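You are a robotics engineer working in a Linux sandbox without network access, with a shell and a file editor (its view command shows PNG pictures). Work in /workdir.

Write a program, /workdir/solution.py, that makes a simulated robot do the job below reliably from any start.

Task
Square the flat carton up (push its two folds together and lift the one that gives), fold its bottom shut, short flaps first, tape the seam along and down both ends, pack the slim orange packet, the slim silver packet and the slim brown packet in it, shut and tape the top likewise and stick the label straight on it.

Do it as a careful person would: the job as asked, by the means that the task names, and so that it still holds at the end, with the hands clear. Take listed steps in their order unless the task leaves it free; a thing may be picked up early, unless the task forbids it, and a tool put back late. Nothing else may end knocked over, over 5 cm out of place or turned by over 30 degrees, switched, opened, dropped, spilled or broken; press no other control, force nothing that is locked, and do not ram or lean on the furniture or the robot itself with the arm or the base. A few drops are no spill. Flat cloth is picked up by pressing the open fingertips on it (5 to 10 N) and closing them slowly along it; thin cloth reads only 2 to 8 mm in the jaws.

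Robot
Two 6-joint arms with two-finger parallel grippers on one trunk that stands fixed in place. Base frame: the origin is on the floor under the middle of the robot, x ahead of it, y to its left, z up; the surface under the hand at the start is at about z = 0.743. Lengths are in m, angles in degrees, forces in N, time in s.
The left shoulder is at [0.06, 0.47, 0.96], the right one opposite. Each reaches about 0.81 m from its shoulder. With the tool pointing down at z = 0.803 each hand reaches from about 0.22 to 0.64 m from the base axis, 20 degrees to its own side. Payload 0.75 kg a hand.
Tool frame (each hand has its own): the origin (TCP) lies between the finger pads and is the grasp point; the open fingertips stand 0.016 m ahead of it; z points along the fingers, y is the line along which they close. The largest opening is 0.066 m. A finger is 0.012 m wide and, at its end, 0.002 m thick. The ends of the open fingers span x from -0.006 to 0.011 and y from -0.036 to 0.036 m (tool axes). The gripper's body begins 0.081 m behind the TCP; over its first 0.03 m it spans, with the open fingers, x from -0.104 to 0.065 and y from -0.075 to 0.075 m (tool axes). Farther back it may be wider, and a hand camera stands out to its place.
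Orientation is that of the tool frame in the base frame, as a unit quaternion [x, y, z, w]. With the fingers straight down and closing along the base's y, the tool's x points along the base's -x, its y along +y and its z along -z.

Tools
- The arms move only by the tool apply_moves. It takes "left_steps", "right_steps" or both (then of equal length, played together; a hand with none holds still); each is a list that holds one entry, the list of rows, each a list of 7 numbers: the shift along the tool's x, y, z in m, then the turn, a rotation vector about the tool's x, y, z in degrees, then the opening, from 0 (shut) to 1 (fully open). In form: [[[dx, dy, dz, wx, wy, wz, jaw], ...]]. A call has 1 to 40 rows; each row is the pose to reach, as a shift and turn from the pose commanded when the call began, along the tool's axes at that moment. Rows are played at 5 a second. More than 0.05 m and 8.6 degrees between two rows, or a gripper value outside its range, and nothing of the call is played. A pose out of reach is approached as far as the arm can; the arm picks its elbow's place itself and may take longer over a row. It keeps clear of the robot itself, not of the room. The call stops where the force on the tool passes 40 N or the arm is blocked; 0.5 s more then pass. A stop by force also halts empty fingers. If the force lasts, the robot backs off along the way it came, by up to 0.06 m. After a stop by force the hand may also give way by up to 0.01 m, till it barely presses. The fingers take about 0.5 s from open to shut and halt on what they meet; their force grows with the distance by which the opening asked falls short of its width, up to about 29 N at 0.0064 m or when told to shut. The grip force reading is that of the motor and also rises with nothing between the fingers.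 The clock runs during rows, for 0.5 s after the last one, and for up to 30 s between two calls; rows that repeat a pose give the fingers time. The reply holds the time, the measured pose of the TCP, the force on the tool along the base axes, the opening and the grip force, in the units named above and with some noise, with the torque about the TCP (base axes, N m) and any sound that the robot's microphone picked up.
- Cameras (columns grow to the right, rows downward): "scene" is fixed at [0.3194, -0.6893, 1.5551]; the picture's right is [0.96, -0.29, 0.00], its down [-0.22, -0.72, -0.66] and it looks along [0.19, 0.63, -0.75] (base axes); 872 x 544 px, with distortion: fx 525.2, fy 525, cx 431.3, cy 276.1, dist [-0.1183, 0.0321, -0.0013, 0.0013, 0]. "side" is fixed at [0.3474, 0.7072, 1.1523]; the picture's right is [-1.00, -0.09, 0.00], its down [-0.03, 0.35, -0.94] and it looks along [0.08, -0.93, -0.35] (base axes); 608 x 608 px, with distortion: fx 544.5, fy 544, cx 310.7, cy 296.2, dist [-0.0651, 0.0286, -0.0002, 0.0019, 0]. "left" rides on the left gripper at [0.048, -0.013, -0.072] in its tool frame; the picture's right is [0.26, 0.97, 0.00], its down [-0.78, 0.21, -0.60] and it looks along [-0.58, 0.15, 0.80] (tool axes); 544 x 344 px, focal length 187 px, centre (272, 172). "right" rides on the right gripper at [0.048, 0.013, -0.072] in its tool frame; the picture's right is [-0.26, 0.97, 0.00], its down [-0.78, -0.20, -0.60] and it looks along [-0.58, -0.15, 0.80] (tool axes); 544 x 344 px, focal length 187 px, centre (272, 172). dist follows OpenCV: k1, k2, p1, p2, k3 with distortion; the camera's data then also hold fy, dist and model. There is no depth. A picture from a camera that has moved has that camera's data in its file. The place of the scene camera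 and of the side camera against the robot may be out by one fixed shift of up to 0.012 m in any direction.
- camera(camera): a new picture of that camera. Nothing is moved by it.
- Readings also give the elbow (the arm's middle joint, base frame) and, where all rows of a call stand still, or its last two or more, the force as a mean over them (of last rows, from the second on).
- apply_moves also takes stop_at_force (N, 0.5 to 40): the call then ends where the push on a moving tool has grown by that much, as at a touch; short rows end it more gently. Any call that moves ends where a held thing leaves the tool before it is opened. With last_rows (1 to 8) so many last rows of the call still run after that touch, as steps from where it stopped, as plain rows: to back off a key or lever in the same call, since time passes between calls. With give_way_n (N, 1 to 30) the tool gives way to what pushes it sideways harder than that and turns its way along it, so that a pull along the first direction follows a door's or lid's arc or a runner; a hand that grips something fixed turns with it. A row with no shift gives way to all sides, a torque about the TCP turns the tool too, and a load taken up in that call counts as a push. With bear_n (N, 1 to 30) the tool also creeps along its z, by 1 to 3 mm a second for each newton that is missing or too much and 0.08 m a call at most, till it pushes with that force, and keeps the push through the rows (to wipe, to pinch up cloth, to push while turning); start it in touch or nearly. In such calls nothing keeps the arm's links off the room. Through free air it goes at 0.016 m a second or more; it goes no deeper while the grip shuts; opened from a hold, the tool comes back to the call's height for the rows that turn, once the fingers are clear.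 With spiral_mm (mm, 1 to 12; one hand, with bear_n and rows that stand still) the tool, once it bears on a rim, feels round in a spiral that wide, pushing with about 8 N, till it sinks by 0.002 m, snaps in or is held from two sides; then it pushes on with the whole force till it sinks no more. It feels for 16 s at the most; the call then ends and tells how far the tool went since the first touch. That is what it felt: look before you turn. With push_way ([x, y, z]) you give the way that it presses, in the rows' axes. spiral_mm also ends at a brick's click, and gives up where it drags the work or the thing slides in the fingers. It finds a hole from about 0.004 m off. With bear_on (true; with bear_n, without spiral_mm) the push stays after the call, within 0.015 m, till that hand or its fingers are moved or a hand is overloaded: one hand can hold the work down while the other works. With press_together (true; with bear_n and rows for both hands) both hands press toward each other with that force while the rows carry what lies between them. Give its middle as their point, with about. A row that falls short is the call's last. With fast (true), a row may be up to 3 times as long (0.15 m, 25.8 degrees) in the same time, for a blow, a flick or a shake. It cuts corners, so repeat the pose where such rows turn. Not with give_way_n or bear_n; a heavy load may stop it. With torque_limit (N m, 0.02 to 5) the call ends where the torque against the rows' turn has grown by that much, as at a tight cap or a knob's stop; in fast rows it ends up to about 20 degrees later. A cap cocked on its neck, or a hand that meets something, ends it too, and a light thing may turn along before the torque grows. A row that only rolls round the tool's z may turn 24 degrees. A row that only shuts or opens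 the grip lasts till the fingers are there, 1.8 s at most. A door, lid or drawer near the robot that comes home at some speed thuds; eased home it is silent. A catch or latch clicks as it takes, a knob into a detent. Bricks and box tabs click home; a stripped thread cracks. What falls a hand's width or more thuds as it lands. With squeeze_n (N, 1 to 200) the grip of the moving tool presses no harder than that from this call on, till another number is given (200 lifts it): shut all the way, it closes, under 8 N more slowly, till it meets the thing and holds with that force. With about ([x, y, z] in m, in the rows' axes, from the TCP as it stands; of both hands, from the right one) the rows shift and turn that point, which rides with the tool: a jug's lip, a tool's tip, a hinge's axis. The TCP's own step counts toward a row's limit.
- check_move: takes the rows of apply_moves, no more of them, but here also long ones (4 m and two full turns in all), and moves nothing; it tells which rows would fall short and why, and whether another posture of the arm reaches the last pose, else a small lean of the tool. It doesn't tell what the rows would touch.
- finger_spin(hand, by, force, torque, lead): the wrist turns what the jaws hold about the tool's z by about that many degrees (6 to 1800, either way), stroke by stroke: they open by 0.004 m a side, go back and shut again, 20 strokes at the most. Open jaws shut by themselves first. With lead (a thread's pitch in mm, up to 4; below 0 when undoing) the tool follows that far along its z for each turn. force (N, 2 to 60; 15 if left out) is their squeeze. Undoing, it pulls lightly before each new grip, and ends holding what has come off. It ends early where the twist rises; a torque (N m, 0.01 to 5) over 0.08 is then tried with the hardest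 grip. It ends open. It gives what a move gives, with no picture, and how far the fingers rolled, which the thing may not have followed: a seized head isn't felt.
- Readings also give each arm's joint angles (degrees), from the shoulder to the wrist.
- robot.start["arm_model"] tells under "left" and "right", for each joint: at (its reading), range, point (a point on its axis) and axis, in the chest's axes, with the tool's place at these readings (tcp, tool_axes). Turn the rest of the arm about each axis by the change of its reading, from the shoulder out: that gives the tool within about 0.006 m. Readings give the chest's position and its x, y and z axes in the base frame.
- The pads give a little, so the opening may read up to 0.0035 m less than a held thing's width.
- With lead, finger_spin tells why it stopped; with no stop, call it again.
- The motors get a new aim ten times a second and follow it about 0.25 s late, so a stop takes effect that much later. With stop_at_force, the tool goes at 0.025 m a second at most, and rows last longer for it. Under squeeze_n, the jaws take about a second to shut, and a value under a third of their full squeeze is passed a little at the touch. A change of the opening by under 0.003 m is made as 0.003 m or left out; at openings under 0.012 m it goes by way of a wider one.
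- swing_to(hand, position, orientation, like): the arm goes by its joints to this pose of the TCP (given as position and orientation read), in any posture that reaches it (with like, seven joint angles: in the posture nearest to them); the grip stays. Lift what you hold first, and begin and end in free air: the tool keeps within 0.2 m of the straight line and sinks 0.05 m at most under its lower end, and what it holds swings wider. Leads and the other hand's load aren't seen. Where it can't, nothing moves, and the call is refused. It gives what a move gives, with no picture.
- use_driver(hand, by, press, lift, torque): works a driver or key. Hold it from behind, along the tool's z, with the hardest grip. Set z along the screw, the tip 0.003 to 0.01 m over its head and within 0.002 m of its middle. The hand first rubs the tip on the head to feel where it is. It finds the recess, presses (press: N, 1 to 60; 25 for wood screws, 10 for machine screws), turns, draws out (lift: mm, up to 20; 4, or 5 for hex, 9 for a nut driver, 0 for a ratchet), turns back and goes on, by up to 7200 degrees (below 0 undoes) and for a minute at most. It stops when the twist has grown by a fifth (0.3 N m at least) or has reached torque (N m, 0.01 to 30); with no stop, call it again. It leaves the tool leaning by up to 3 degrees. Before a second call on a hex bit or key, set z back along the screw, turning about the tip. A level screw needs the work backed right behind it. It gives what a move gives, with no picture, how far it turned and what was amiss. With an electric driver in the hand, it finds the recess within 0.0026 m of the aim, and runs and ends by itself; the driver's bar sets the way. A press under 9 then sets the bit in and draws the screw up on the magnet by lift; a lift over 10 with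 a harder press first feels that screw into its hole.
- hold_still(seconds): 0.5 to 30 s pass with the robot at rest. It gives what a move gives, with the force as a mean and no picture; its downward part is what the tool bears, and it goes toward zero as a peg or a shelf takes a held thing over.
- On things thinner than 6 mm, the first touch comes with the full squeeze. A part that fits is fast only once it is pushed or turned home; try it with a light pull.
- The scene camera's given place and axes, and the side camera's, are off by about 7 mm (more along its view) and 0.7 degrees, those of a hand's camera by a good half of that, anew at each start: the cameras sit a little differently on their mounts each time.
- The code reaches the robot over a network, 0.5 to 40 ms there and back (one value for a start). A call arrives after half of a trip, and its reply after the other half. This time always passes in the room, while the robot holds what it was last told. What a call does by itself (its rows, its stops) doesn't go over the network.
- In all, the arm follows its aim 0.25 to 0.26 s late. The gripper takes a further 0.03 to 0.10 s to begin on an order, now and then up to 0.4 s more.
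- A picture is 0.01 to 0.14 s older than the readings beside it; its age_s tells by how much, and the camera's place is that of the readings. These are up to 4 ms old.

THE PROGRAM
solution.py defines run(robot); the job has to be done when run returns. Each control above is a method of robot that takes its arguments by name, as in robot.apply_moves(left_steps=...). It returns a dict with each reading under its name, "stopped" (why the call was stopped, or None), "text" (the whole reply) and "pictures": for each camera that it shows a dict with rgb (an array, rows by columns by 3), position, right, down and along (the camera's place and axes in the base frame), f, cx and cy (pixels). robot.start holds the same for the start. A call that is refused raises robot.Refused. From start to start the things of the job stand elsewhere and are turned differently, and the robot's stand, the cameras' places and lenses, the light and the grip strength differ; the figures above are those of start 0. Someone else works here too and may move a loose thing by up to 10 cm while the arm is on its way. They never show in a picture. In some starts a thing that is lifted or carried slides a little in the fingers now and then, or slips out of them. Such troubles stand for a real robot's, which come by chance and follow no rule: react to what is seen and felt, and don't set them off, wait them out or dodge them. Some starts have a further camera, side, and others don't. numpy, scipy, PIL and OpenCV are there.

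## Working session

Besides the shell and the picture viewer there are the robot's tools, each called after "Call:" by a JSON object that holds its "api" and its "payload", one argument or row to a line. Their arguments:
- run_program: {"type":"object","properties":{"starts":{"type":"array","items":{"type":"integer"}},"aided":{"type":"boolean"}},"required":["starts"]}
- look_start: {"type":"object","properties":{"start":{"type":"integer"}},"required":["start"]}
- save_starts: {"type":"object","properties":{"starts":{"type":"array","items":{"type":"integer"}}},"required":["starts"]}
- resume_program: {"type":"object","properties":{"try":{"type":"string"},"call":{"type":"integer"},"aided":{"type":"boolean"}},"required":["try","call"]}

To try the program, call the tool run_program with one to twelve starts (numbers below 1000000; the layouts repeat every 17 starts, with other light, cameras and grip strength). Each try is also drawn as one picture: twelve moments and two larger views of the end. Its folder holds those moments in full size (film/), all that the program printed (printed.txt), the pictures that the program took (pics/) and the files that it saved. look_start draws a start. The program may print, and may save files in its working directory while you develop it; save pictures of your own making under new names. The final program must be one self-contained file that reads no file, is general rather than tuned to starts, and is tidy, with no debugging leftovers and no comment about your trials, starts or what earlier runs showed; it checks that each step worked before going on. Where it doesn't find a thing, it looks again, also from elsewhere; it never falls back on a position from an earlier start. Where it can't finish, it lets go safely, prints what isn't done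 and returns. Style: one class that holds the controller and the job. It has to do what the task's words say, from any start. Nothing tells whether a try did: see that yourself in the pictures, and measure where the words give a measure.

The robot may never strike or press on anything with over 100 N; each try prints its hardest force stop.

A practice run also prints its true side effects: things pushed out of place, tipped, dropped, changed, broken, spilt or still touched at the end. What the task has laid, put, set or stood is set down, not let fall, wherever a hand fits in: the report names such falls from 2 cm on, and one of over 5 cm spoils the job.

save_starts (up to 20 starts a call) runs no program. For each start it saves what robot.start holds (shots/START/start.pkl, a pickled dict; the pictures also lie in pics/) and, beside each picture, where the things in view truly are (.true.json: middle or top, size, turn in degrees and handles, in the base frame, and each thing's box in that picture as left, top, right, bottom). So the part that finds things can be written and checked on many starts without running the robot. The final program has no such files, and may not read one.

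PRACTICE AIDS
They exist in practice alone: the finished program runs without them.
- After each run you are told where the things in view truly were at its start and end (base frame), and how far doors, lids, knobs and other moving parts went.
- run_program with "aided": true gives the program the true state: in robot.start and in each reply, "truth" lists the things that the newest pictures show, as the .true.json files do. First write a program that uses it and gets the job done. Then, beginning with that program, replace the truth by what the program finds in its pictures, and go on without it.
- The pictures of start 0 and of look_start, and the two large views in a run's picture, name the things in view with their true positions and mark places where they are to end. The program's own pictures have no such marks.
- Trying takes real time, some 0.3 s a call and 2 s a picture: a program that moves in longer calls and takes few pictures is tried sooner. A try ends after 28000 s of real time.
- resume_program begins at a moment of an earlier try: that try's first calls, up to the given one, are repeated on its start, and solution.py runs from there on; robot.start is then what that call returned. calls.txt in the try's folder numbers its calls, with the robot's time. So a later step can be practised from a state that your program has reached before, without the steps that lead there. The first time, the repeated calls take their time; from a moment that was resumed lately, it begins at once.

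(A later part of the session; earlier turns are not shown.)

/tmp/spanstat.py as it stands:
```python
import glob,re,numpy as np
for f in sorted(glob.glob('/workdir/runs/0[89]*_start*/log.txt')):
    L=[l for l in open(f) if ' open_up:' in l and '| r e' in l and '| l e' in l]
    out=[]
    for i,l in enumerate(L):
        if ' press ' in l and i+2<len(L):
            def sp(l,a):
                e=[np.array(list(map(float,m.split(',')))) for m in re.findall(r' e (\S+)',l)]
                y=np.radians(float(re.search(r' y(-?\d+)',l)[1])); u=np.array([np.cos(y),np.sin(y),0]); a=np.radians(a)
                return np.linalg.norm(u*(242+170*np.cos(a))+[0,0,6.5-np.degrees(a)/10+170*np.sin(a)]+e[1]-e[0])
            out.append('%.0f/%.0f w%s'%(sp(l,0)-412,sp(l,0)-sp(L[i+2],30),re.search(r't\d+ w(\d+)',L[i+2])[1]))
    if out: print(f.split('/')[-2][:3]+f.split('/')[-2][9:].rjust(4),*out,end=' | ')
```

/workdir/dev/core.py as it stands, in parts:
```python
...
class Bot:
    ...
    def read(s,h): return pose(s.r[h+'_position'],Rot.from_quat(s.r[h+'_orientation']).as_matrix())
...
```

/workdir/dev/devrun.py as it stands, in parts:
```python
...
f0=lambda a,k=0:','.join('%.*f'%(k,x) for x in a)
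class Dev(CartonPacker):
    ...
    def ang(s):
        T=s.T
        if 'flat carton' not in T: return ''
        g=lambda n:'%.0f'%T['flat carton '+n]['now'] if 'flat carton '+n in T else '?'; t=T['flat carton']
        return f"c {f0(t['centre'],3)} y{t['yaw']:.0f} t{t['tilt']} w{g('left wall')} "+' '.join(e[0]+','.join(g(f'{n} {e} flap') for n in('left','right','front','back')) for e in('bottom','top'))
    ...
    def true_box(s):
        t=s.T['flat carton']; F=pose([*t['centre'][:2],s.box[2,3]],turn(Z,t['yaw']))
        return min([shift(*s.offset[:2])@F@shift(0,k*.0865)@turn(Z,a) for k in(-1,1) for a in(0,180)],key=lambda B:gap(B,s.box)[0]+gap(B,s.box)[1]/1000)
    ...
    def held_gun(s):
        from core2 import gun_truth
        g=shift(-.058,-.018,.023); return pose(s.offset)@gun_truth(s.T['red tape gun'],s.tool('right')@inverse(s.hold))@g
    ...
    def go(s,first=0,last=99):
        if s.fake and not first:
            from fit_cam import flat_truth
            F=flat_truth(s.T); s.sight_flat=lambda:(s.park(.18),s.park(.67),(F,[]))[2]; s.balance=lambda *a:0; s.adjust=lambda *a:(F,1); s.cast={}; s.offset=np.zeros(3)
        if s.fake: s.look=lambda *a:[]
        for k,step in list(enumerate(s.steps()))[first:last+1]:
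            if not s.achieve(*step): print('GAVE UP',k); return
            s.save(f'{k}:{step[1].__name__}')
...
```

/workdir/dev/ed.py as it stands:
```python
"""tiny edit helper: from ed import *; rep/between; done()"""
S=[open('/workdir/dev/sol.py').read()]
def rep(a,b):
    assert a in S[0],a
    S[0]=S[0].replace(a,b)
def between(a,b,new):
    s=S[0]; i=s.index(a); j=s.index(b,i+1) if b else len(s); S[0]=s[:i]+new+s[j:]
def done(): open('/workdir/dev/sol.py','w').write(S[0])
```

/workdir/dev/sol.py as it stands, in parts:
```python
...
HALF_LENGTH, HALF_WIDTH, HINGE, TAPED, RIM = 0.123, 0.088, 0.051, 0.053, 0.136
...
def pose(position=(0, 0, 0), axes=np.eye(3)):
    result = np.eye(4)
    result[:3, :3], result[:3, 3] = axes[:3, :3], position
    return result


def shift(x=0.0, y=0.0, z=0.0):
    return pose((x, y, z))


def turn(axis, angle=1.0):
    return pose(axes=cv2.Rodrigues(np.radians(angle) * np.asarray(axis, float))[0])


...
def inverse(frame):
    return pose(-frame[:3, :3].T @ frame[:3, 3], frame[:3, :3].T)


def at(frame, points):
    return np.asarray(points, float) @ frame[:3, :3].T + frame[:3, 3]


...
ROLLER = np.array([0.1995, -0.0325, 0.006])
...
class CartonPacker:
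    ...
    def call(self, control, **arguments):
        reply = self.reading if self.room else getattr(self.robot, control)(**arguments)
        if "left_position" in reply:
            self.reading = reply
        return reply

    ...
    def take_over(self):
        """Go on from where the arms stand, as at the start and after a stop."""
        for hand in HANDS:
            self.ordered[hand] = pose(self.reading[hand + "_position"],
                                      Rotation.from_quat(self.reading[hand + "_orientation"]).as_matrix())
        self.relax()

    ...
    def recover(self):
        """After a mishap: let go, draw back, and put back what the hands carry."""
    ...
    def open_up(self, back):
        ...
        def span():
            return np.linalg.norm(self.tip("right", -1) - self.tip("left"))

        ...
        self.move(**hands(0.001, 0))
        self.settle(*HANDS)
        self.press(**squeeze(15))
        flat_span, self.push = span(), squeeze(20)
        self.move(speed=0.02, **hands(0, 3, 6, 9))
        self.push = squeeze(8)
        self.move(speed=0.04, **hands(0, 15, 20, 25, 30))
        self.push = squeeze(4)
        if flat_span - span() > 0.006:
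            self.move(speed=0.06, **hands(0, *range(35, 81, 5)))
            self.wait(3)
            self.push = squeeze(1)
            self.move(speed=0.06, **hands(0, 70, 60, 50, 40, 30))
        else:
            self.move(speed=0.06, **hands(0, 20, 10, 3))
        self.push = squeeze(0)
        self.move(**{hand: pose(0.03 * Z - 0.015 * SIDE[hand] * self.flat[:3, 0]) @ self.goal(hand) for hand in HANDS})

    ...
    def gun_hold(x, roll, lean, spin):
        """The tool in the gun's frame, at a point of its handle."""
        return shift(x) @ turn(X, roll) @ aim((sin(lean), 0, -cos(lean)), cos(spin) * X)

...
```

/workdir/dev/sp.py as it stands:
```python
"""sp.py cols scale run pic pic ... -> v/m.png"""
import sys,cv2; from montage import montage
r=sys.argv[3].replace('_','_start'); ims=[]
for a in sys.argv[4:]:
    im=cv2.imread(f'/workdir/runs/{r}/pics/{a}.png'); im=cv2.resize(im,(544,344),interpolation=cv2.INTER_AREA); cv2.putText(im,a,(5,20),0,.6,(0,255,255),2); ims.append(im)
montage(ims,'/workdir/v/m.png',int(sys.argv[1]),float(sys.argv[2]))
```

```bash
cd /workdir/dev; ./py /tmp/spanstat.py
```

```text
082  43 -5/12 w33 | 082  44 -3/13 w33 | 082  45 -3/13 w32 | 082  46 -2/13 w32 | 082  47 -53/-2 w2 -15/31 w2 -4/12 w32 | 082  49 -1/11 w33 | 082  50 -5/11 w32 | 082  51 -5/12 w32 | 0861003 -6/13 w32 | 0861015 -2/13 w32 | 088  56 -5/12 w32 | 088  59 -3/13 w33 | 093  62 -4/37 w2 -4/12 w31 | 093  63 -3/13 w33 | 093  64 -2/14 w32 | 093  65 -5/12 w32 -30/44 w25 | 093  66 -2/11 w32 | 093  67 -5/45 w2 -5/11 w32 | 093  68 -5/14 w32 | 093  69 -2/13 w32 | 094  65 -4/13 w32 | 094  72 -2/13 w32 | 094  75 -3/12 w31 | 094  77 -5/11 w32 | 094  81 -2/12 w32 | 094  82 -3/11 w32 | 097  95 -4/10 w32 | 
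```

```bash
cd /workdir/dev; cat > e_tmp.py <<'EOF'
from ed import *
rep("""        if flat_span - span() > 0.006:
""","""        if 0.006 < flat_span - span() < 0.022:
""")
done()
EOF
./py e_tmp.py; cat > exp.py <<'EOF'
from devrun import *
def run(robot):
    s=Dev(robot,('097_start95',87)); s.take_over(); s.recover(); print(s.ang()); s.go(2,3)
EOF
```

```text
(no output)
```

Call:
{"api": "resume_program", "payload": {
  "try": "096_start95",
  "call": 144,
  "aided": true
}}

```text
start 95: the program ran to its end; ended at 346 s after 48 calls; force stops 0; side effects: none; picture: runs/103_start95/film.png
truly, at the start (base frame, m): flat carton middle [0.363, -0.004, 0.735], turned -82.0 degrees; slim orange packet middle [0.249, 0.307, 0.745], turned 91.0 degrees; flat carton inside top [0.319, -0.01, 0.822], turned -82.0 degrees; slim silver packet middle [0.355, 0.239, 0.745], turned -92.0 degrees; slim brown packet middle [0.442, 0.243, 0.745], turned -85.0 degrees; label middle [0.538, 0.274, 0.809], turned -69.0 degrees; flat carton left bottom flap middle [0.269, 0.018, 0.742], turned to 0.0 degrees (shut 90.0, open 0.0); flat carton front bottom flap middle [0.27, -0.017, 0.735], turned to 0.0 degrees (shut 90.0, open 0.0); flat carton left wall middle [0.358, 0.031, 0.742], turned to 2.0 degrees (shut 90.0, open 0.0); label feeder middle [0.563, 0.283, 0.771], turned -69.0 degrees; flat carton back bottom flap middle [0.294, -0.186, 0.745], turned to 0.0 degrees (shut 90.0, open 0.0); flat carton left top flap middle [0.447, 0.043, 0.742], turned to 0.0 degrees (shut 90.0, open 0.0); flat carton back wall middle [0.387, -0.172, 0.745], turned to 178.0 degrees (shut 90.0, open 0.0); flat carton front top flap middle [0.456, 0.009, 0.735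], turned to 0.0 degrees (shut 90.0, open 0.0); flat carton right bottom flap middle [0.303, -0.22, 0.738], turned to -0.0 degrees (shut 90.0, open 0.0); flat carton right wall middle [0.392, -0.207, 0.738], turned to 2.0 degrees (shut 90.0, open 0.0)
truly, at the end (base frame, m): flat carton middle [0.378, -0.046, 0.735], turned -77.0 degrees; slim orange packet middle [0.249, 0.307, 0.745], turned 91.0 degrees; flat carton inside top [0.334, -0.056, 0.822], turned -77.0 degrees; slim silver packet middle [0.355, 0.239, 0.745], turned -92.0 degrees; slim brown packet middle [0.442, 0.243, 0.745], turned -85.0 degrees; label middle [0.538, 0.274, 0.809], turned -69.0 degrees; flat carton right bottom flap middle [0.318, -0.188, 0.822], turned to -0.2 degrees (shut 90.0, open 0.0); flat carton left wall middle [0.351, 0.07, 0.822], turned to 88.0 degrees (shut 90.0, open 0.0); flat carton left top flap middle [0.439, 0.09, 0.822], turned to -0.0 degrees (shut 90.0, open 0.0); flat carton right wall middle [0.405, -0.168, 0.822], turned to 88.0 degrees (shut 90.0, open 0.0); flat carton left bottom flap middle [0.264, 0.05, 0.822], turned to 0.0 degrees (shut 90.0, open 0.0); flat carton back bottom flap middle [0.287, -0.073, 0.909], turned to 0.6 degrees (shut 90.0, open 0.0); flat carton back wall middle [0.379, -0.052, 0.909], turned to 92.0 degrees (shut 90.0, open 0.0); flat carton back top flap middle [0.471, -0.031, 0.909], turned to 0.0 degrees (shut 90.0, open 0.0); red tape gun middle [0.448, -0.409, 0.763], turned 2.0 degrees; flat carton right top flap middle [0.493, -0.148, 0.822], turned to -0.1 degrees (shut 90.0, open 0.0)
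truly, parts that move: flat carton left bottom flap turns from 90 (shut) to 0 (open) degrees: 0 at the start, 0 to 0 on the way, 0 at the end; flat carton front bottom flap turns from 90 (shut) to 0 (open) degrees: 0 at the start, 0 to 1.3 on the way, 1.3 at the end; flat carton left wall turns from 90 (shut) to 0 (open) degrees: 2 at the start, 2 to 135 on the way, 88 at the end; flat carton back bottom flap turns from 90 (shut) to 0 (open) degrees: 0 at the start, 0 to 0.7 on the way, 0.6 at the end; flat carton left top flap turns from 90 (shut) to 0 (open) degrees: 0 at the start, 0 to 0 on the way, -0 at the end; flat carton back wall turns from 90 (shut) to 0 (open) degrees: 178 at the start, 45 to 178 on the way, 92 at the end; flat carton front top flap turns from 90 (shut) to 0 (open) degrees: 0 at the start, 0 to 0.2 on the way, 0.2 at the end; flat carton right bottom flap turns from 90 (shut) to 0 (open) degrees: -0 at the start, -0.2 to -0 on the way, -0.2 at the end
```

```bash
cd /workdir/dev; for r in 103; do grep -v '  > ' /workdir/runs/${r}_start95/out.txt; grep open_up /workdir/runs/${r}_start95/log.txt | grep -v -e settle -e travel | grep '|' | cut -c1-125; done
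```

```text
c 0.368,0.000,0.735 y-80 t0 w4 b-0,-0,0,1 t-0,-0,0,0
  lying 99 err 7,4,1 1.2 skew 2 score 0.51
  lying 116 err 2,7,1 1.5 skew 26 score 0.52
CK 116 2:open_carton t 300.5 c 0.368,-0.003,0.735 y-79 t0 w27 b-0,-0,0,1 t-0,-0,0,0
  lying 120 err 4,8,1 2.1 skew 26 score 0.53
  lying 135 err 4,5,1 1.9 skew 86 score 0.73
CK 135 3:square_carton t 345.7 c 0.378,-0.046,0.735 y-77 t0 w88 b0,-0,1,1 t-0,-0,0,0
100 open_up:886 move | l e -2,1,-1 F -5,6,7 w0 | r e 0,1,0 F -2,-1,2 w66 | c 0.368,0.000,0.735 y-80 t0 w4 b-0,-0,0,1 t-0,-0,0
101 open_up:887 move | l e 1,5,-1 F -7,12,14 w0 | r e -0,-0,-0 F -2,-1,1 w66 | c 0.368,0.000,0.735 y-80 t0 w4 b-0,-0,0,1 t-0,
105 open_up:889 press | l e -3,-1,0 F -2,14,0 w0 | r e 2,4,1 F 1,-13,1 w66 | c 0.366,0.001,0.735 y-78 t0 w5 b-0,-0,0,1 t-0,-0
106 open_up:891 move | l e 1,-4,3 F -4,18,0 w0 | r e 5,2,5 F 2,-17,1 w66 | c 0.369,-0.002,0.736 y-78 t0 w15 b-0,-0,0,1 t-0,-0
107 open_up:893 move | l e 1,-4,3 F 0,8,-6 w0 | r e 2,-0,5 F 0,-9,2 w66 | c 0.369,-0.004,0.740 y-79 t1 w32 b-0,-0,0,1 t-0,-0,
108 open_up:896 move | l e 1,-3,3 F 0,5,-2 w0 | r e 3,-5,-0 F -2,-8,-0 w66 | c 0.372,-0.009,0.736 y-78 t1 w82 b-0,-0,0,1 t-0,
109 open_up:897 wait | c 0.372,-0.010,0.736 y-78 t0 w83 b-0,-0,0,1 t-0,-0,0,0
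110 open_up:899 move | l e 1,-2,2 F 0,0,-1 w0 | r e -0,1,-0 F 1,-1,1 w66 | c 0.368,-0.003,0.735 y-79 t0 w33 b-0,-0,0,1 t-0,-0
111 open_up:903 move | l e -3,-0,0 F 1,-2,-1 w0 | r e -1,-2,0 F -1,0,-2 w66 | c 0.368,-0.003,0.735 y-79 t0 w27 b-0,-0,0,1 t-0
```

```bash
cd /workdir/dev; ls /workdir/runs/096_start97/pics | grep png | tail -62 | tr '\n' ' '; awk '$4=="camera"{printf "%s:%s ",$1,$2}' /workdir/runs/096_start97/calls.txt | tr ' ' '\n' | tail -62 | tr '\n' ' '
```

```text
706_right.png 707_scene.png 710_right.png 713_right.png 716_right.png 717_scene.png 720_left.png 721_right.png 722_scene.png 724_left.png 725_right.png 726_scene.png 740_left.png 741_right.png 742_scene.png 744_right.png 745_scene.png 751_left.png 752_right.png 753_scene.png 757_left.png 758_right.png 759_scene.png 766_left.png 767_right.png 768_scene.png 778_left.png 779_right.png 780_scene.png 800_left.png 801_right.png 802_scene.png 803_left.png 804_right.png 805_scene.png 808_left.png 811_right.png 812_scene.png 816_right.png 819_right.png 822_right.png 823_scene.png 825_right.png 826_scene.png 838_left.png 839_right.png 840_scene.png 841_left.png 842_right.png 843_scene.png 846_left.png 849_left.png 852_left.png 853_scene.png 855_left.png 856_scene.png 896_left.png 897_right.png 898_scene.png 899_left.png 900_right.png 901_scene.png 677:1098.8 678:1098.8 681:1102.0 684:1105.9 687:1108.3 688:1108.3 691:1140.7 692:1140.8 693:1140.8 695:1146.3 696:1146.3 697:1146.3 711:1168.7 712:1168.8 713:1168.8 715:1176.4 716:1176.5 722:1185.1 723:1185.1 724:1185.1 728:1195.3 729:1195.3 730:1195.3 737:1203.6 738:1203.6 739:1203.7 749:1218.3 750:1218.3 751:1218.4 771:1259.7 772:1259.7 773:1259.7 774:1260.9 775:1261.0 776:1261.0 779:1264.0 782:1267.3 783:1267.3 787:1273.2 790:1277.2 793:1279.5 794:1279.6 796:1309.3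 797:1309.4 809:1326.0 810:1326.1 811:1326.1 812:1326.3 813:1326.3 814:1326.4 817:1329.8 820:1332.2 823:1334.5 824:1334.5 826:1344.7 827:1344.7 867:1401.7 868:1401.7 869:1401.7 870:1401.9 871:1402.0 872:1402.0 
```

```bash
cd /workdir/dev; ls /workdir/runs/096_start97/pics | grep png | tail -92 | head -32 | tr '\n' ' '
```

```text
616_right.png 617_scene.png 625_left.png 626_right.png 627_scene.png 631_left.png 632_right.png 633_scene.png 640_left.png 641_right.png 642_scene.png 652_left.png 653_right.png 654_scene.png 674_left.png 675_right.png 676_scene.png 677_left.png 678_right.png 679_scene.png 682_left.png 685_right.png 686_scene.png 695_left.png 696_right.png 697_scene.png 698_left.png 699_right.png 700_scene.png 703_left.png 706_right.png 707_scene.png 
```

```bash
cd /workdir/dev; ./py sp.py 3 0.9 096_97 677_left 678_right 679_scene 682_left 685_right 686_scene 808_left 811_right 804_right
```

```text
(no output)
```

View /workdir/v/m.png

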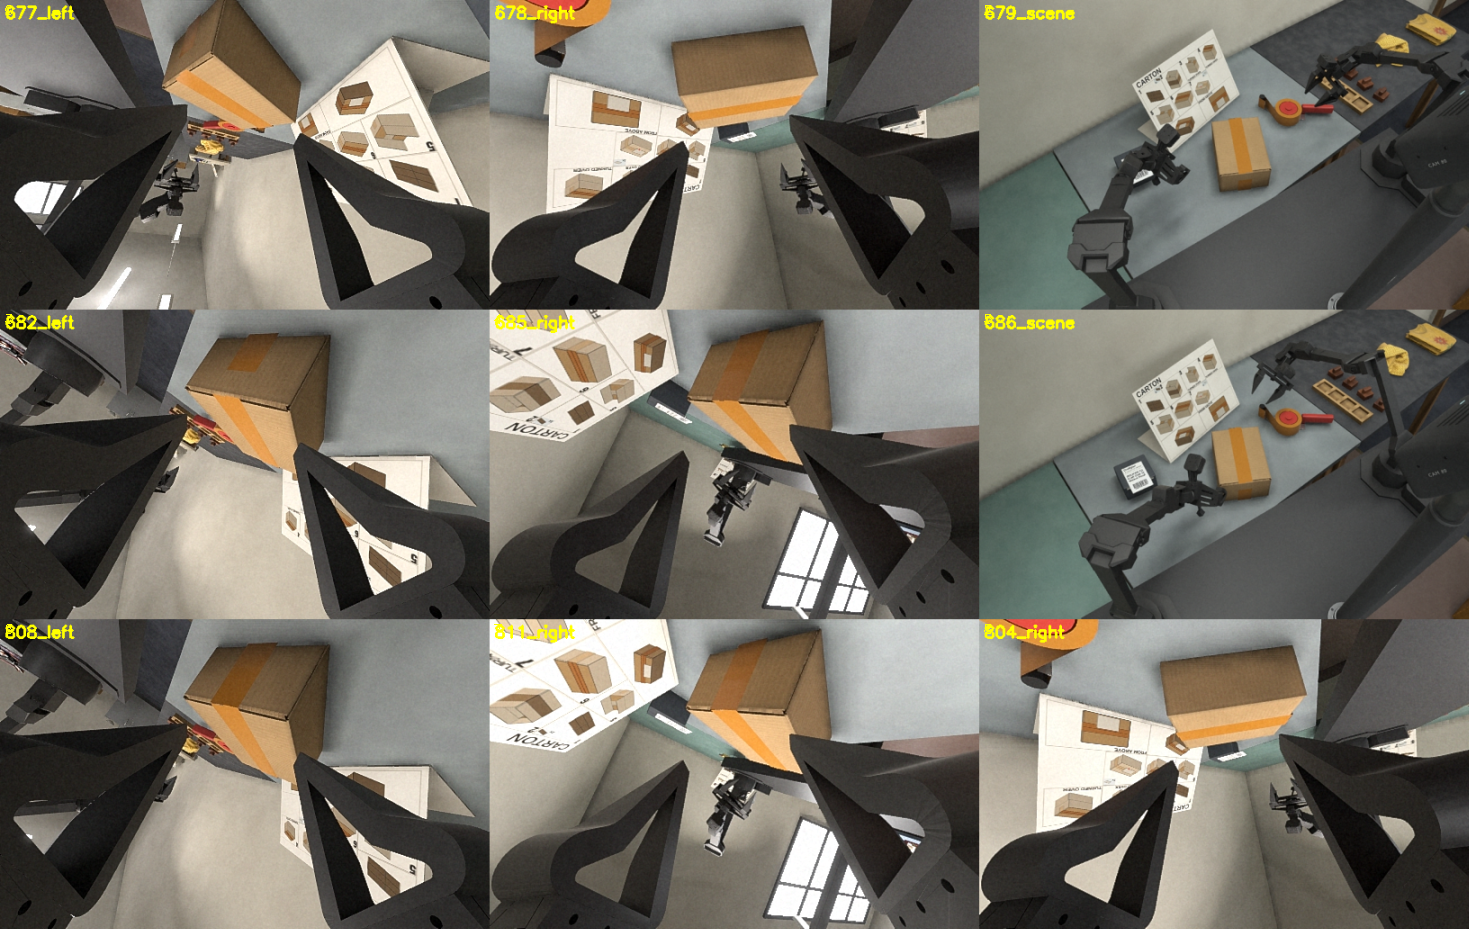

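```bash
cd /workdir/dev; sed -n 610,640p /workdir/runs/096_start97/calls.txt | tr '\n' ';'; grep -n "def gun_truth" -A22 core2.py; ./py sp.py 3 0.9 096_97 640_left 641_right 642_scene 652_left 653_right 654_scene 778_left 779_right 780_scene
```

```text
610 1017.2 s apply_moves;611 1017.2 s camera;612 1017.2 s camera;613 1017.3 s camera;614 1018.7 s apply_moves;615 1020.4 s apply_moves;616 1021.7 s apply_moves;617 1023.4 s apply_moves;618 1024.8 s apply_moves;619 1027.9 s apply_moves;620 1029.2 s apply_moves;621 1030.7 s apply_moves;622 1031.8 s apply_moves;623 1031.8 s camera;624 1031.9 s camera;625 1031.9 s camera;626 1033.6 s apply_moves;627 1034.7 s apply_moves;628 1035.8 s apply_moves;629 1036.9 s apply_moves;630 1038.2 s apply_moves;631 1039.5 s apply_moves;632 1040.9 s apply_moves;633 1042.2 s apply_moves;634 1044.7 s apply_moves;635 1046.4 s apply_moves;636 1055.0 s apply_moves;637 1058.9 s apply_moves;638 1059.8 s apply_moves;639 1060.9 s apply_moves;640 1062.0 s apply_moves;98:def gun_truth(t,guess):
99-    from scipy.optimize import least_squares
100-    c=np.array(t['centre']); h=np.array(t['handles'][0])
101-    def res(x):
102-        R=Rot.from_rotvec(x).as_matrix()@guess[:3,:3]; X=R[:,0]; y=np.radians(t['yaw'])
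103-        return np.r_[(R@[-.0927,-.0178,0]-(h-c))*1000/.4,(np.degrees(np.arccos(np.clip(R[2,2],-1,1)))-t['tilt'])/.3,(X[1]*np.cos(y)-X[0]*np.sin(y))*57/(.3*np.hypot(*X[:2])+.01),(np.abs(R[2])@t['size']-np.ptp(t['foot_top_z']))*1000/.6]
104-    R=Rot.from_rotvec(least_squares(res,np.zeros(3)).x).as_matrix()@guess[:3,:3]
105-    return pose(c,R)@shift(z=-.029)
```

View /workdir/v/m.png

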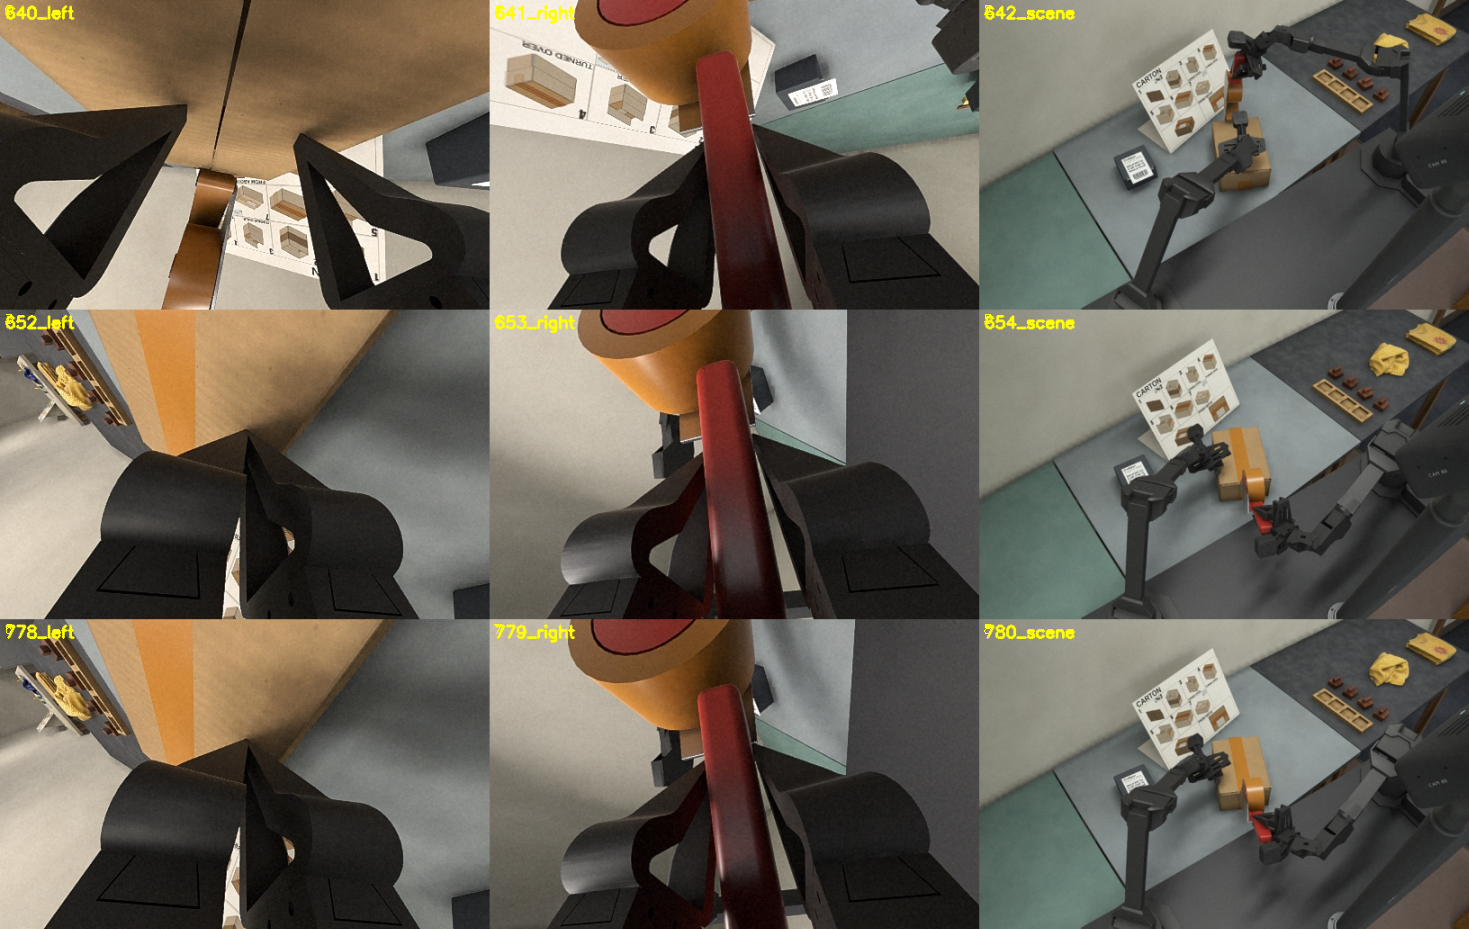

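```bash
cd /workdir/dev; cat > exp.py <<'EOF'
from devrun import *
def run(robot):
    s=Dev(robot); s.take_over(); s.offset=np.zeros(3)
    print([l for l in robot.start['text'].split('\n') if 'heard' in l], s.reading['right_wrist_force'], s.reading['left_wrist_force'], s.ang())
    s.hold=s.gun_hold(0,0,35,0); s.box=pose((.41,-.08,s.T['flat carton']['centre'][2]),turn(Z,-25))
    G=inverse(s.true_box()@shift(z=HINGE))@s.held_gun()
    print('roller',f0(at(G,ROLLER)*1000),'x axis',G[:3,0],'z axis',G[:3,2])
    for c in ('left','right','scene','side'):
        try: s.call('camera',camera=c)
        except Exception: pass
EOF
grep -n "roller\|tape_seam\|roll:" /workdir/runs/094_start72/log.txt | cut -c1-150 | sed -n 1,60p; sed -n 309,335p sol.py
```

```text
306:306 tape_seam:1266 travel | r e -1,-2,-2 F -5,0,-6 w22 | c 0.471,-0.017,0.875 y153 t90 w89 b96,90,90,90 t-0,0,0,3
307:307 tape_seam:1267 move | r e 0,0,-1 F -5,-2,-7 w22 | c 0.471,-0.017,0.875 y153 t90 w89 b96,90,90,90 t-0,0,0,3
308:308 roll:1261 move | r e 1,-0,2 F 0,0,-4 w22 | c 0.471,-0.017,0.875 y153 t90 w89 b96,90,90,90 t-0,0,0,3
309:    roller (0.16, -0.055, 80, 0, 0) 155,6,-52
313:312 roll:1261 move | r e 3,-2,-3 F 6,2,-2 w22 | c 0.471,-0.017,0.875 y153 t90 w89 b96,90,90,90 t-0,0,0,3
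314:    roller (0.135, -0.055, 80, 0, 0) 135,-1,-58
315:313 roll:1261 move | r e 7,-9,-3 F 11,-0,-3 w22 | c 0.471,-0.017,0.875 y153 t90 w89 b96,90,90,90 t-0,0,0,3
316:    roller (0.113, -0.055, 80, -6, 0) 135,-4,-57
317:314 roll:1261 move | r e 3,-4,-0 F -0,-4,-7 w22 | c 0.470,-0.018,0.875 y153 t90 w89 b96,90,90,90 t-0,0,-0,3 heard: rip
318:    roller (0.115, -0.008, 80, -6, 0) 133,0,-7
319:315 roll:1261 move | r e 1,-2,1 F -5,-4,-7 w22 | c 0.470,-0.018,0.875 y153 t90 w89 b96,90,90,90 t-0,0,-0,3
320:    roller (0.128, -0.002, 80, 0, 0) 134,3,-1
321:316 roll:1261 move | r e -1,-0,1 F -6,-2,-7 w22 | c 0.470,-0.018,0.875 y153 t90 w89 b96,90,90,90 t-0,0,-0,3
322:    roller (0.13, 0.018, 80, 0, 1) 128,4,18
323:317 roll:1261 move | r e 1,1,-3 F 6,4,-1 w22 | c 0.470,-0.018,0.875 y153 t90 w89 b96,90,90,90 t-0,0,-0,3
324:    roller (0.112, 0.02, 80, 0, 0) 109,3,15
328:321 roll:1261 move | r e -1,2,-3 F -3,-0,2 w22 | c 0.470,-0.018,0.875 y153 t90 w89 b96,90,90,90 t-0,0,-0,3 heard: rip
329:    roller (0.115, 0.014, 80, 0, -6) 108,3,14
330:322 roll:1261 move | r e 3,-2,-3 F 5,2,4 w22 | c 0.470,-0.018,0.875 y153 t90 w89 b96,90,90,90 t-0,0,-0,3 heard: rip
331:    roller (0.06, 0.014, 80, 0, -6) 59,-0,13
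332:323 tape_seam:1275 move | l e -0,2,-2 F 1,-0,-1 w66 | c 0.470,-0.017,0.875 y153 t90 w89 b96,90,90,90 t-0,0,0,3
333:324 tape_seam:1277 move | l e 2,3,-2 F 4,-3,-1 w0 | c 0.470,-0.017,0.875 y153 t90 w89 b96,90,90,90 t-0,0,0,3
334:325 tape_seam:1279 move | l e 1,2,1 F -3,4,19 w0 | c 0.469,-0.019,0.875 y153 t90 w89 b96,90,90,90 t-0,0,-1,3 heard: rip
335:326 roll:1261 move | r e 4,-1,-5 F 0,-4,2 w22 | c 0.469,-0.019,0.875 y153 t90 w89 b96,90,90,90 t-0,0,-1,3 heard: rip, rip
336:    roller (-0.1, 0.014, 50, 0, -7) -95,0,13
337:327 roll:1261 move | r e 5,-1,-6 F 1,-4,1 w22 | c 0.469,-0.019,0.875 y153 t90 w89 b96,90,90,90 t-0,0,-1,3 heard: rip
338:    roller (-0.12, 0.014, 45, 0, -7) -114,1,14
339:328 roll:1261 move | r e -1,0,-1 F 0,-3,-5 w22 | c 0.469,-0.019,0.875 y153 t90 w89 b96,90,90,90 t-0,0,-1,3
340:    roller (-0.13, 0.016, 30, 0, 0) -139,1,12
341:329 roll:1261 move | r e -0,-0,-1 F 1,-3,-3 w22 | c 0.469,-0.019,0.875 y153 t90 w89 b96,90,90,90 t-0,0,-1,3
342:    roller (-0.143, 0.01, 15, 0, 0) -150,0,4
346:333 roll:1261 move | r e 2,-1,-0 F 1,1,-2 w22 | c 0.469,-0.019,0.875 y153 t90 w89 b96,90,90,90 t-0,0,-1,3
347:    roller (-0.142, -0.006, 12, 0, 0) -146,-2,-12
348:334 roll:1261 move | r e 3,-1,-5 F -5,7,-5 w22 | c 0.469,-0.019,0.875 y153 t90 w89 b96,90,90,90 t-0,0,-1,3
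349:    roller (-0.133, -0.006, 12, 4, 0) -136,-1,-15
350:335 roll:1261 move | r e 1,1,-4 F -7,7,-5 w22 | c 0.470,-0.019,0.875 y153 t90 w89 b96,90,90,90 t-0,0,-1,3 heard: rip
351:    roller (-0.127, -0.006, 12, 7, 0) -136,-0,-21
352:336 roll:1261 move | r e 1,0,0 F -6,4,-2 w22 | c 0.470,-0.019,0.875 y154 t90 w89 b96,90,90,90 t-0,0,-1,3
353:    roller (-0.127, -0.02, 12, 7, 0) -137,2,-32
354:337 roll:1261 move | r e 1,0,0 F -7,3,-2 w22 | c 0.470,-0.019,0.875 y154 t90 w89 b96,90,90,90 t-0,0,-1,3 heard: rip
355:    roller (-0.127, -0.04, 12, 7, 0) -137,0,-53
356:338 roll:1261 move | r e 6,-2,-5 F -4,7,-4 w23 | c 0.470,-0.019,0.875 y154 t90 w89 b96,90,90,90 t-0,0,-1,3
357:    roller (-0.118, -0.025, 32, 7, 0) -137,-1,-48
358:339 roll:1261 move | r e 8,-2,-4 F -3,7,-3 w23 | c 0.470,-0.019,0.875 y154 t90 w89 b96,90,90,90 t-0,0,-1,3
359:    roller (-0.118, -0.025, 42, 7, 0) -138,2,-43
360:340 roll:1261 move | r e 5,-1,-5 F -2,5,-5 w23 | c 0.470,-0.019,0.875 y154 t90 w89 b96,90,90,90 t-0,0,-1,3 heard: snap
361:    roller (-0.118, -0.025, 52, 7, 0) -142,1,-40
362:341 roll:1261 move | r e 0,-0,-2 F 2,-5,-6 w22 | c 0.470,-0.019,0.875 y154 t90 w89 b96,90,90,90 t-0,0,-1,3
363:    roller (-0.23, -0.02, 50, 0, 0) -250,1,-30
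364:342 tape_seam:1286 travel | r e 2,0,-0 F -2,4,-2 w22 | c 0.470,-0.019,0.875 y154 t90 w89 b96,90,90,90 t-0,0,-1,3
703:681 tape_seam:1266 travel | r e -0,-1,-2 F -5,-1,-6 w22 | c 0.462,0.001,0.790 y-23 t90 w89 b90,90,90,90 t91,90,90,90
704:682 tape_seam:1267 move | r e 0,-1,0 F -4,-2,-5 w22 | c 0.462,0.001,0.790 y-23 t90 w89 b90,90,90,90 t91,90,90,90
705:683 roll:1261 move | r e -0,-0,3 F -1,-1,-4 w22 | c 0.462,0.001,0.790 y-23 t90 w89 b90,90,90,90 t91,90,90,90
706:    roller (0.16, -0.055, 80, 0, 0) 159,3,-53
710:687 roll:1261 move | r e 2,-1,-2 F 6,2,-4 w22 | c 0.462,0.001,0.790 y-23 t90 w89 b90,90,90,90 t91,90,90,90
711:    roller (0.135, -0.055, 80, 0, 0) 136,-2,-56
712:688 roll:1261 move | r e 8,-8,0 F 9,-0,-4 w22 | c 0.462,0.001,0.790 y-23 t90 w89 b90,90,90,90 t91,90,90,90 heard: rip
713:    roller (0.113, -0.055, 80, -6, 0) 135,-5,-55
714:689 roll:1261 move | r e 3,-3,-3 F 6,-2,-7 w22 | c 0.462,0.001,0.790 y-23 t90 w89 b90,90,90,90 t91,90,90,90 heard: snap, rip
715:    roller (0.115, -0.008, 80, -6, 0) 135,-3,-11
def disc(x, y, radius, zs):
    return np.array([(x + radius * cos(angle), y + radius * sin(angle), z) for angle in range(0, 360, 10) for z in zs])


# The tape gun's frame lies where the fingers take its handle, x toward its nose, z up while it lies on the table.
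# Its first two parts, the handle and the hub, show in any light; upside down, a plate hides most of the hub.
# After a fall it may also stand on the rim of its roll, propped by its nose or by the heel of its handle.
HUB = disc(0.094, 0.027, 0.038, (0.031,))
GUN = [(block((-0.094, 0.035), (-0.0095, 0.0095), (-0.009, 0.021)), "red"), (HUB, "red"),
       (disc(0.094, 0.027, 0.054, (-0.018, 0.03)), "tape")]
GUN_UPSIDE_DOWN = [(block((-0.094, 0.018), (-0.0095, 0.0095), (-0.009, 0.021)), "red"),
                   (HUB[HUB[:, 1] > 0.039] * (1, -1, 1), "red")]
GUN_ON_EDGE = [[(at(shift(0, -0.006, z) @ turn(Y, pitch) @ turn(X, -90), body), colour) for body, colour in GUN]
               for z, pitch in ((0.107, 35), (0.021, -22))]
GUN_HEIGHT, GUN_SAG = 0.023, 50
ROLLER = np.array([0.1995, -0.0325, 0.006])

# A packet's frame lies under its middle, the label's in its middle with the free end toward -x.
PACKET = np.vstack([block((-0.063, 0.063), (-0.025, 0.025), (0.0115,)),
                    block((-0.054, 0.054), (-0.021, 0.021), (0.002, 0.021))])
LABEL = block((-0.057, 0.057), (-0.038, 0.038), (0,))
LABEL_HEIGHT = 0.075
LABEL_PLACE = shift(-0.025, -0.04, TAPED)


class CartonPacker:
    """The controller for the two soft arms and the cameras, and the job that they do."""
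```

Call:
{"api": "resume_program", "payload": {
  "try": "096_start97",
  "call": 629,
  "aided": true
}}

```text
start 97: the program ran to its end; ended at 1037 s after 4 calls; force stops 0; side effects: parcel front top is still touched; parcel gun is still touched; picture: runs/104_start97/film.png
truly, at the start (base frame, m): flat carton middle [0.34, 0.001, 0.736], turned -61.0 degrees; slim orange packet middle [0.266, 0.249, 0.746], turned -81.0 degrees; flat carton inside top [0.301, -0.021, 0.823], turned -61.0 degrees; slim silver packet middle [0.345, 0.26, 0.746], turned -82.0 degrees; slim brown packet middle [0.44, 0.254, 0.746], turned -91.0 degrees; label middle [0.539, 0.266, 0.81], turned -93.0 degrees; flat carton left wall middle [0.323, 0.032, 0.743], turned to 2.0 degrees (shut 90.0, open 0.0); flat carton left top flap middle [0.401, 0.076, 0.743], turned to 0.0 degrees (shut 90.0, open 0.0); flat carton left bottom flap middle [0.244, -0.012, 0.743], turned to 0.0 degrees (shut 90.0, open 0.0); flat carton front top flap middle [0.422, 0.047, 0.736], turned to 0.0 degrees (shut 90.0, open 0.0); flat carton front bottom flap middle [0.258, -0.045, 0.736], turned to 0.0 degrees (shut 90.0, open 0.0); flat carton back wall middle [0.423, -0.147, 0.746], turned to 178.0 degrees (shut 90.0, open 0.0); flat carton back top flap middle [0.505, -0.101, 0.746], turned to 0.0 degrees (shut 90.0, open 0.0); flat carton back bottom flap middle [0.341, -0.193, 0.746], turned to 0.0 degrees (shut 90.0, open 0.0); flat carton right wall middle [0.44, -0.178, 0.739], turned to 2.0 degrees (shut 90.0, open 0.0); flat carton right top flap middle [0.518, -0.134, 0.739], turned to -0.0 degrees (shut 90.0, open 0.0)
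truly, at the end (base frame, m): flat carton middle [0.447, 0.0, 0.787], turned -25.0 degrees; label middle [0.539, 0.266, 0.81], turned -93.0 degrees; flat carton front top flap middle [0.428, -0.039, 0.838], turned to 90.3 degrees (shut 90.0, open 0.0); flat carton left top flap middle [0.34, -0.045, 0.833], turned to 90.8 degrees (shut 90.0, open 0.0); red tape gun middle [0.198, 0.019, 0.918], turned -31.0 degrees; flat carton back top flap middle [0.393, -0.119, 0.838], turned to 90.3 degrees (shut 90.0, open 0.0); flat carton left wall middle [0.301, -0.027, 0.787], turned to 89.1 degrees (shut 90.0, open 0.0); flat carton right top flap middle [0.482, -0.113, 0.834], turned to 90.1 degrees (shut 90.0, open 0.0); flat carton back bottom flap middle [0.393, -0.119, 0.736], turned to 90.0 degrees (shut 90.0, open 0.0); flat carton back wall middle [0.375, -0.158, 0.787], turned to 90.9 degrees (shut 90.0, open 0.0); flat carton right wall middle [0.521, -0.131, 0.787], turned to 89.1 degrees (shut 90.0, open 0.0); label feeder middle [0.565, 0.265, 0.772], turned -93.0 degrees; carton leaflet middle [0.733, -0.052, 0.867], turned -73.0 degrees
truly, parts that move: flat carton left wall turns from 90 (shut) to 0 (open) degrees: 2 at the start, 2 to 135 on the way, 89.1 at the end; flat carton left top flap turns from 90 (shut) to 0 (open) degrees: 0 at the start, 0 to 149.6 on the way, 90.8 at the end; flat carton left bottom flap turns from 90 (shut) to 0 (open) degrees: 0 at the start, 0 to 151.3 on the way, 89.7 at the end; flat carton front top flap turns from 90 (shut) to 0 (open) degrees: 0 at the start, 0 to 90.3 on the way, 90.3 at the end; flat carton front bottom flap turns from 90 (shut) to 0 (open) degrees: 0 at the start, 0 to 90.4 on the way, 90 at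 the end; flat carton back wall turns from 90 (shut) to 0 (open) degrees: 178 at the start, 45 to 178 on the way, 90.9 at the end; flat carton back top flap turns from 90 (shut) to 0 (open) degrees: 0 at the start, 0 to 90.3 on the way, 90.3 at the end; flat carton back bottom flap turns from 90 (shut) to 0 (open) degrees: 0 at the start, -1.3 to 90.3 on the way, 90 at the end
```

```bash
cd /workdir/dev; cat /workdir/runs/104_start97/out.txt
```

```text
[] [-4.0, 2.8, -1.8] [-1.1, 0.9, 16.3] c 0.447,0.000,0.787 y-25 t90 w89 b90,?,90,90 t91,90,90,90
roller -136,-13,-34 x axis [ 0.8638 -0.0962 -0.4946] z axis [-0.1023 -0.9946  0.0148]
```

```bash
cat > /tmp/snap.py <<'EOF'
import glob,re,sys
for f in sorted(sum([glob.glob(f'/workdir/runs/{r}_start*/log.txt') for r in sys.argv[1:]],[])):
    L=open(f).read().split('\n'); cur=None; res=[]
    marks=[(int(l.split()[1]),l.split()[2]) for l in open(f.replace('log.txt','out.txt')) if l.startswith('  tape')]
    for i,l in enumerate(L):
        if 'roller (0.16' in l: cur=[]; res.append((int(L[i-1].split()[0]),cur))
        if l.startswith('    roller'):
            h=L[i-1].split('heard:')[1] if 'heard:' in L[i-1] else ''
            cur.append(''.join({'rip':'r','snap':'S'}.get(w.strip(),'?') for w in h.split(',') if w.strip()) or '.')
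    for n,c in res:
        m=[x for k,x in marks if n<k<n+70]
        print(f.split('/')[-2][:3],f.split('/')[-2][9:].rjust(4),n,' '.join(x.ljust(2) for x in c),m[0] if m and '.' in m[0] else '')
EOF
cd /workdir/dev; ./py /tmp/snap.py 093 094
```

```text
093   62 253 .  .  r  r  r  .  .  .  r  rr .  .  .  .  r  .  r  r  .  .  S  .  
093   62 649 .  .  r  r  .  .  .  r  r  rr r  .  .  .  .  r  .  rSr Sr S  .  .  
093   63 221 .  .  r  r  .  .  .  r  r  rr r  .  .  .  .  r  r  r  .  S  .  .  
093   63 625 .  .  r  r  .  .  .  r  r  rr r  .  .  .  r  r  .  rSr Sr S  .  .  
093   64 223 .  .  r  r  .  .  .  r  r  rr r  .  .  .  r  .  r  r  .  S  .  .  
093   64 634 .  .  r  r  .  .  .  r  r  rr r  .  .  .  r  r  .  rSr Sr S  .  .  
093   66 220 .  .  .  r  .  .  .  r  r  rr r  .  .  .  r  r  r  .  .  S  .  .  ###############################################..
093   66 348 .  .  .  r  .  .  .  r  r  rr r  .  .  .  .  r  r  .  .  S  .  .  
093   66 727 .  .  .  r  .  .  .  r  r  rr r  .  .  .  .  r  r  Sr r  S  .  .  
093   67 252 .  .  r  r  .  .  .  r  r  rr r  .  .  .  r  r  .  r  .  S  .  .  
093   67 620 .  .  r  r  .  .  .  r  r  rr r  .  .  .  .  r  .  rSr Sr S  .  .  
093   68 219 .  .  r  r  .  .  .  r  r  rr r  .  .  .  .  r  r  r  .  S  .  .  
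093   68 750 .  r  .  r  .  .  .  r  r  rr r  .  .  .  r  .  r  rSr Sr S  .  .  
093   69 219 .  r  .  r  .  .  .  r  r  rr r  .  .  .  .  r  .  r  .  S  .  .  
093   69 604 .  .  r  r  .  .  .  r  r  rr r  .  .  .  r  r  r  Sr rSr .  S  .  
094   65 225 .  .  .  r  .  .  .  r  r  rr r  .  .  .  .  r  .  r  .  S  .  .  
094   65 678 .  .  r  Sr .  .  .  r  r  rr r  .  .  .  .  r  .  rSr Sr S  .  .  
094   72 308 .  .  .  r  .  .  .  r  r  rr r  .  .  .  .  r  .  r  .  .  S  .  
094   72 683 .  .  r  Sr .  .  .  r  r  rr r  .  .  .  r  .  r  rSr Sr S  .  .  
094   75 224 .  .  .  r  .  .  .  r  r  rr r  .  .  .  r  r  .  r  .  S  .  .  
094   75 599 .  .  r  Sr .  .  .  r  r  rr r  .  .  .  r  r  .  rSr Sr S  rS .  
094   77 222 .  .  .  r  .  .  .  r  r  rr r  .  .  .  .  r  .  r  .  S  .  .  
094   77 616 .  .  r  Sr .  .  .  r  r  rr r  .  .  .  r  .  r  rSr Sr S  .  .  
094   81 310 .  .  .  r  .  .  .  r  r  rr r  .  .  .  r  r  r  .  .  S  .  .  
094   81 673 .  .  .  r  .  .  .  r  r  rr r  .  .  .  .  r  .  rSr rSr S  .  .  
094   82 220 .  .  .  r  .  .  .  r  r  rr r  .  .  .  .  r  r  .  .  S  .  .  
094   82 700 .  .  .  r  .  .  .  r  r  rr r  .  .  .  .  r  r  Sr Sr S  .  .  
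```

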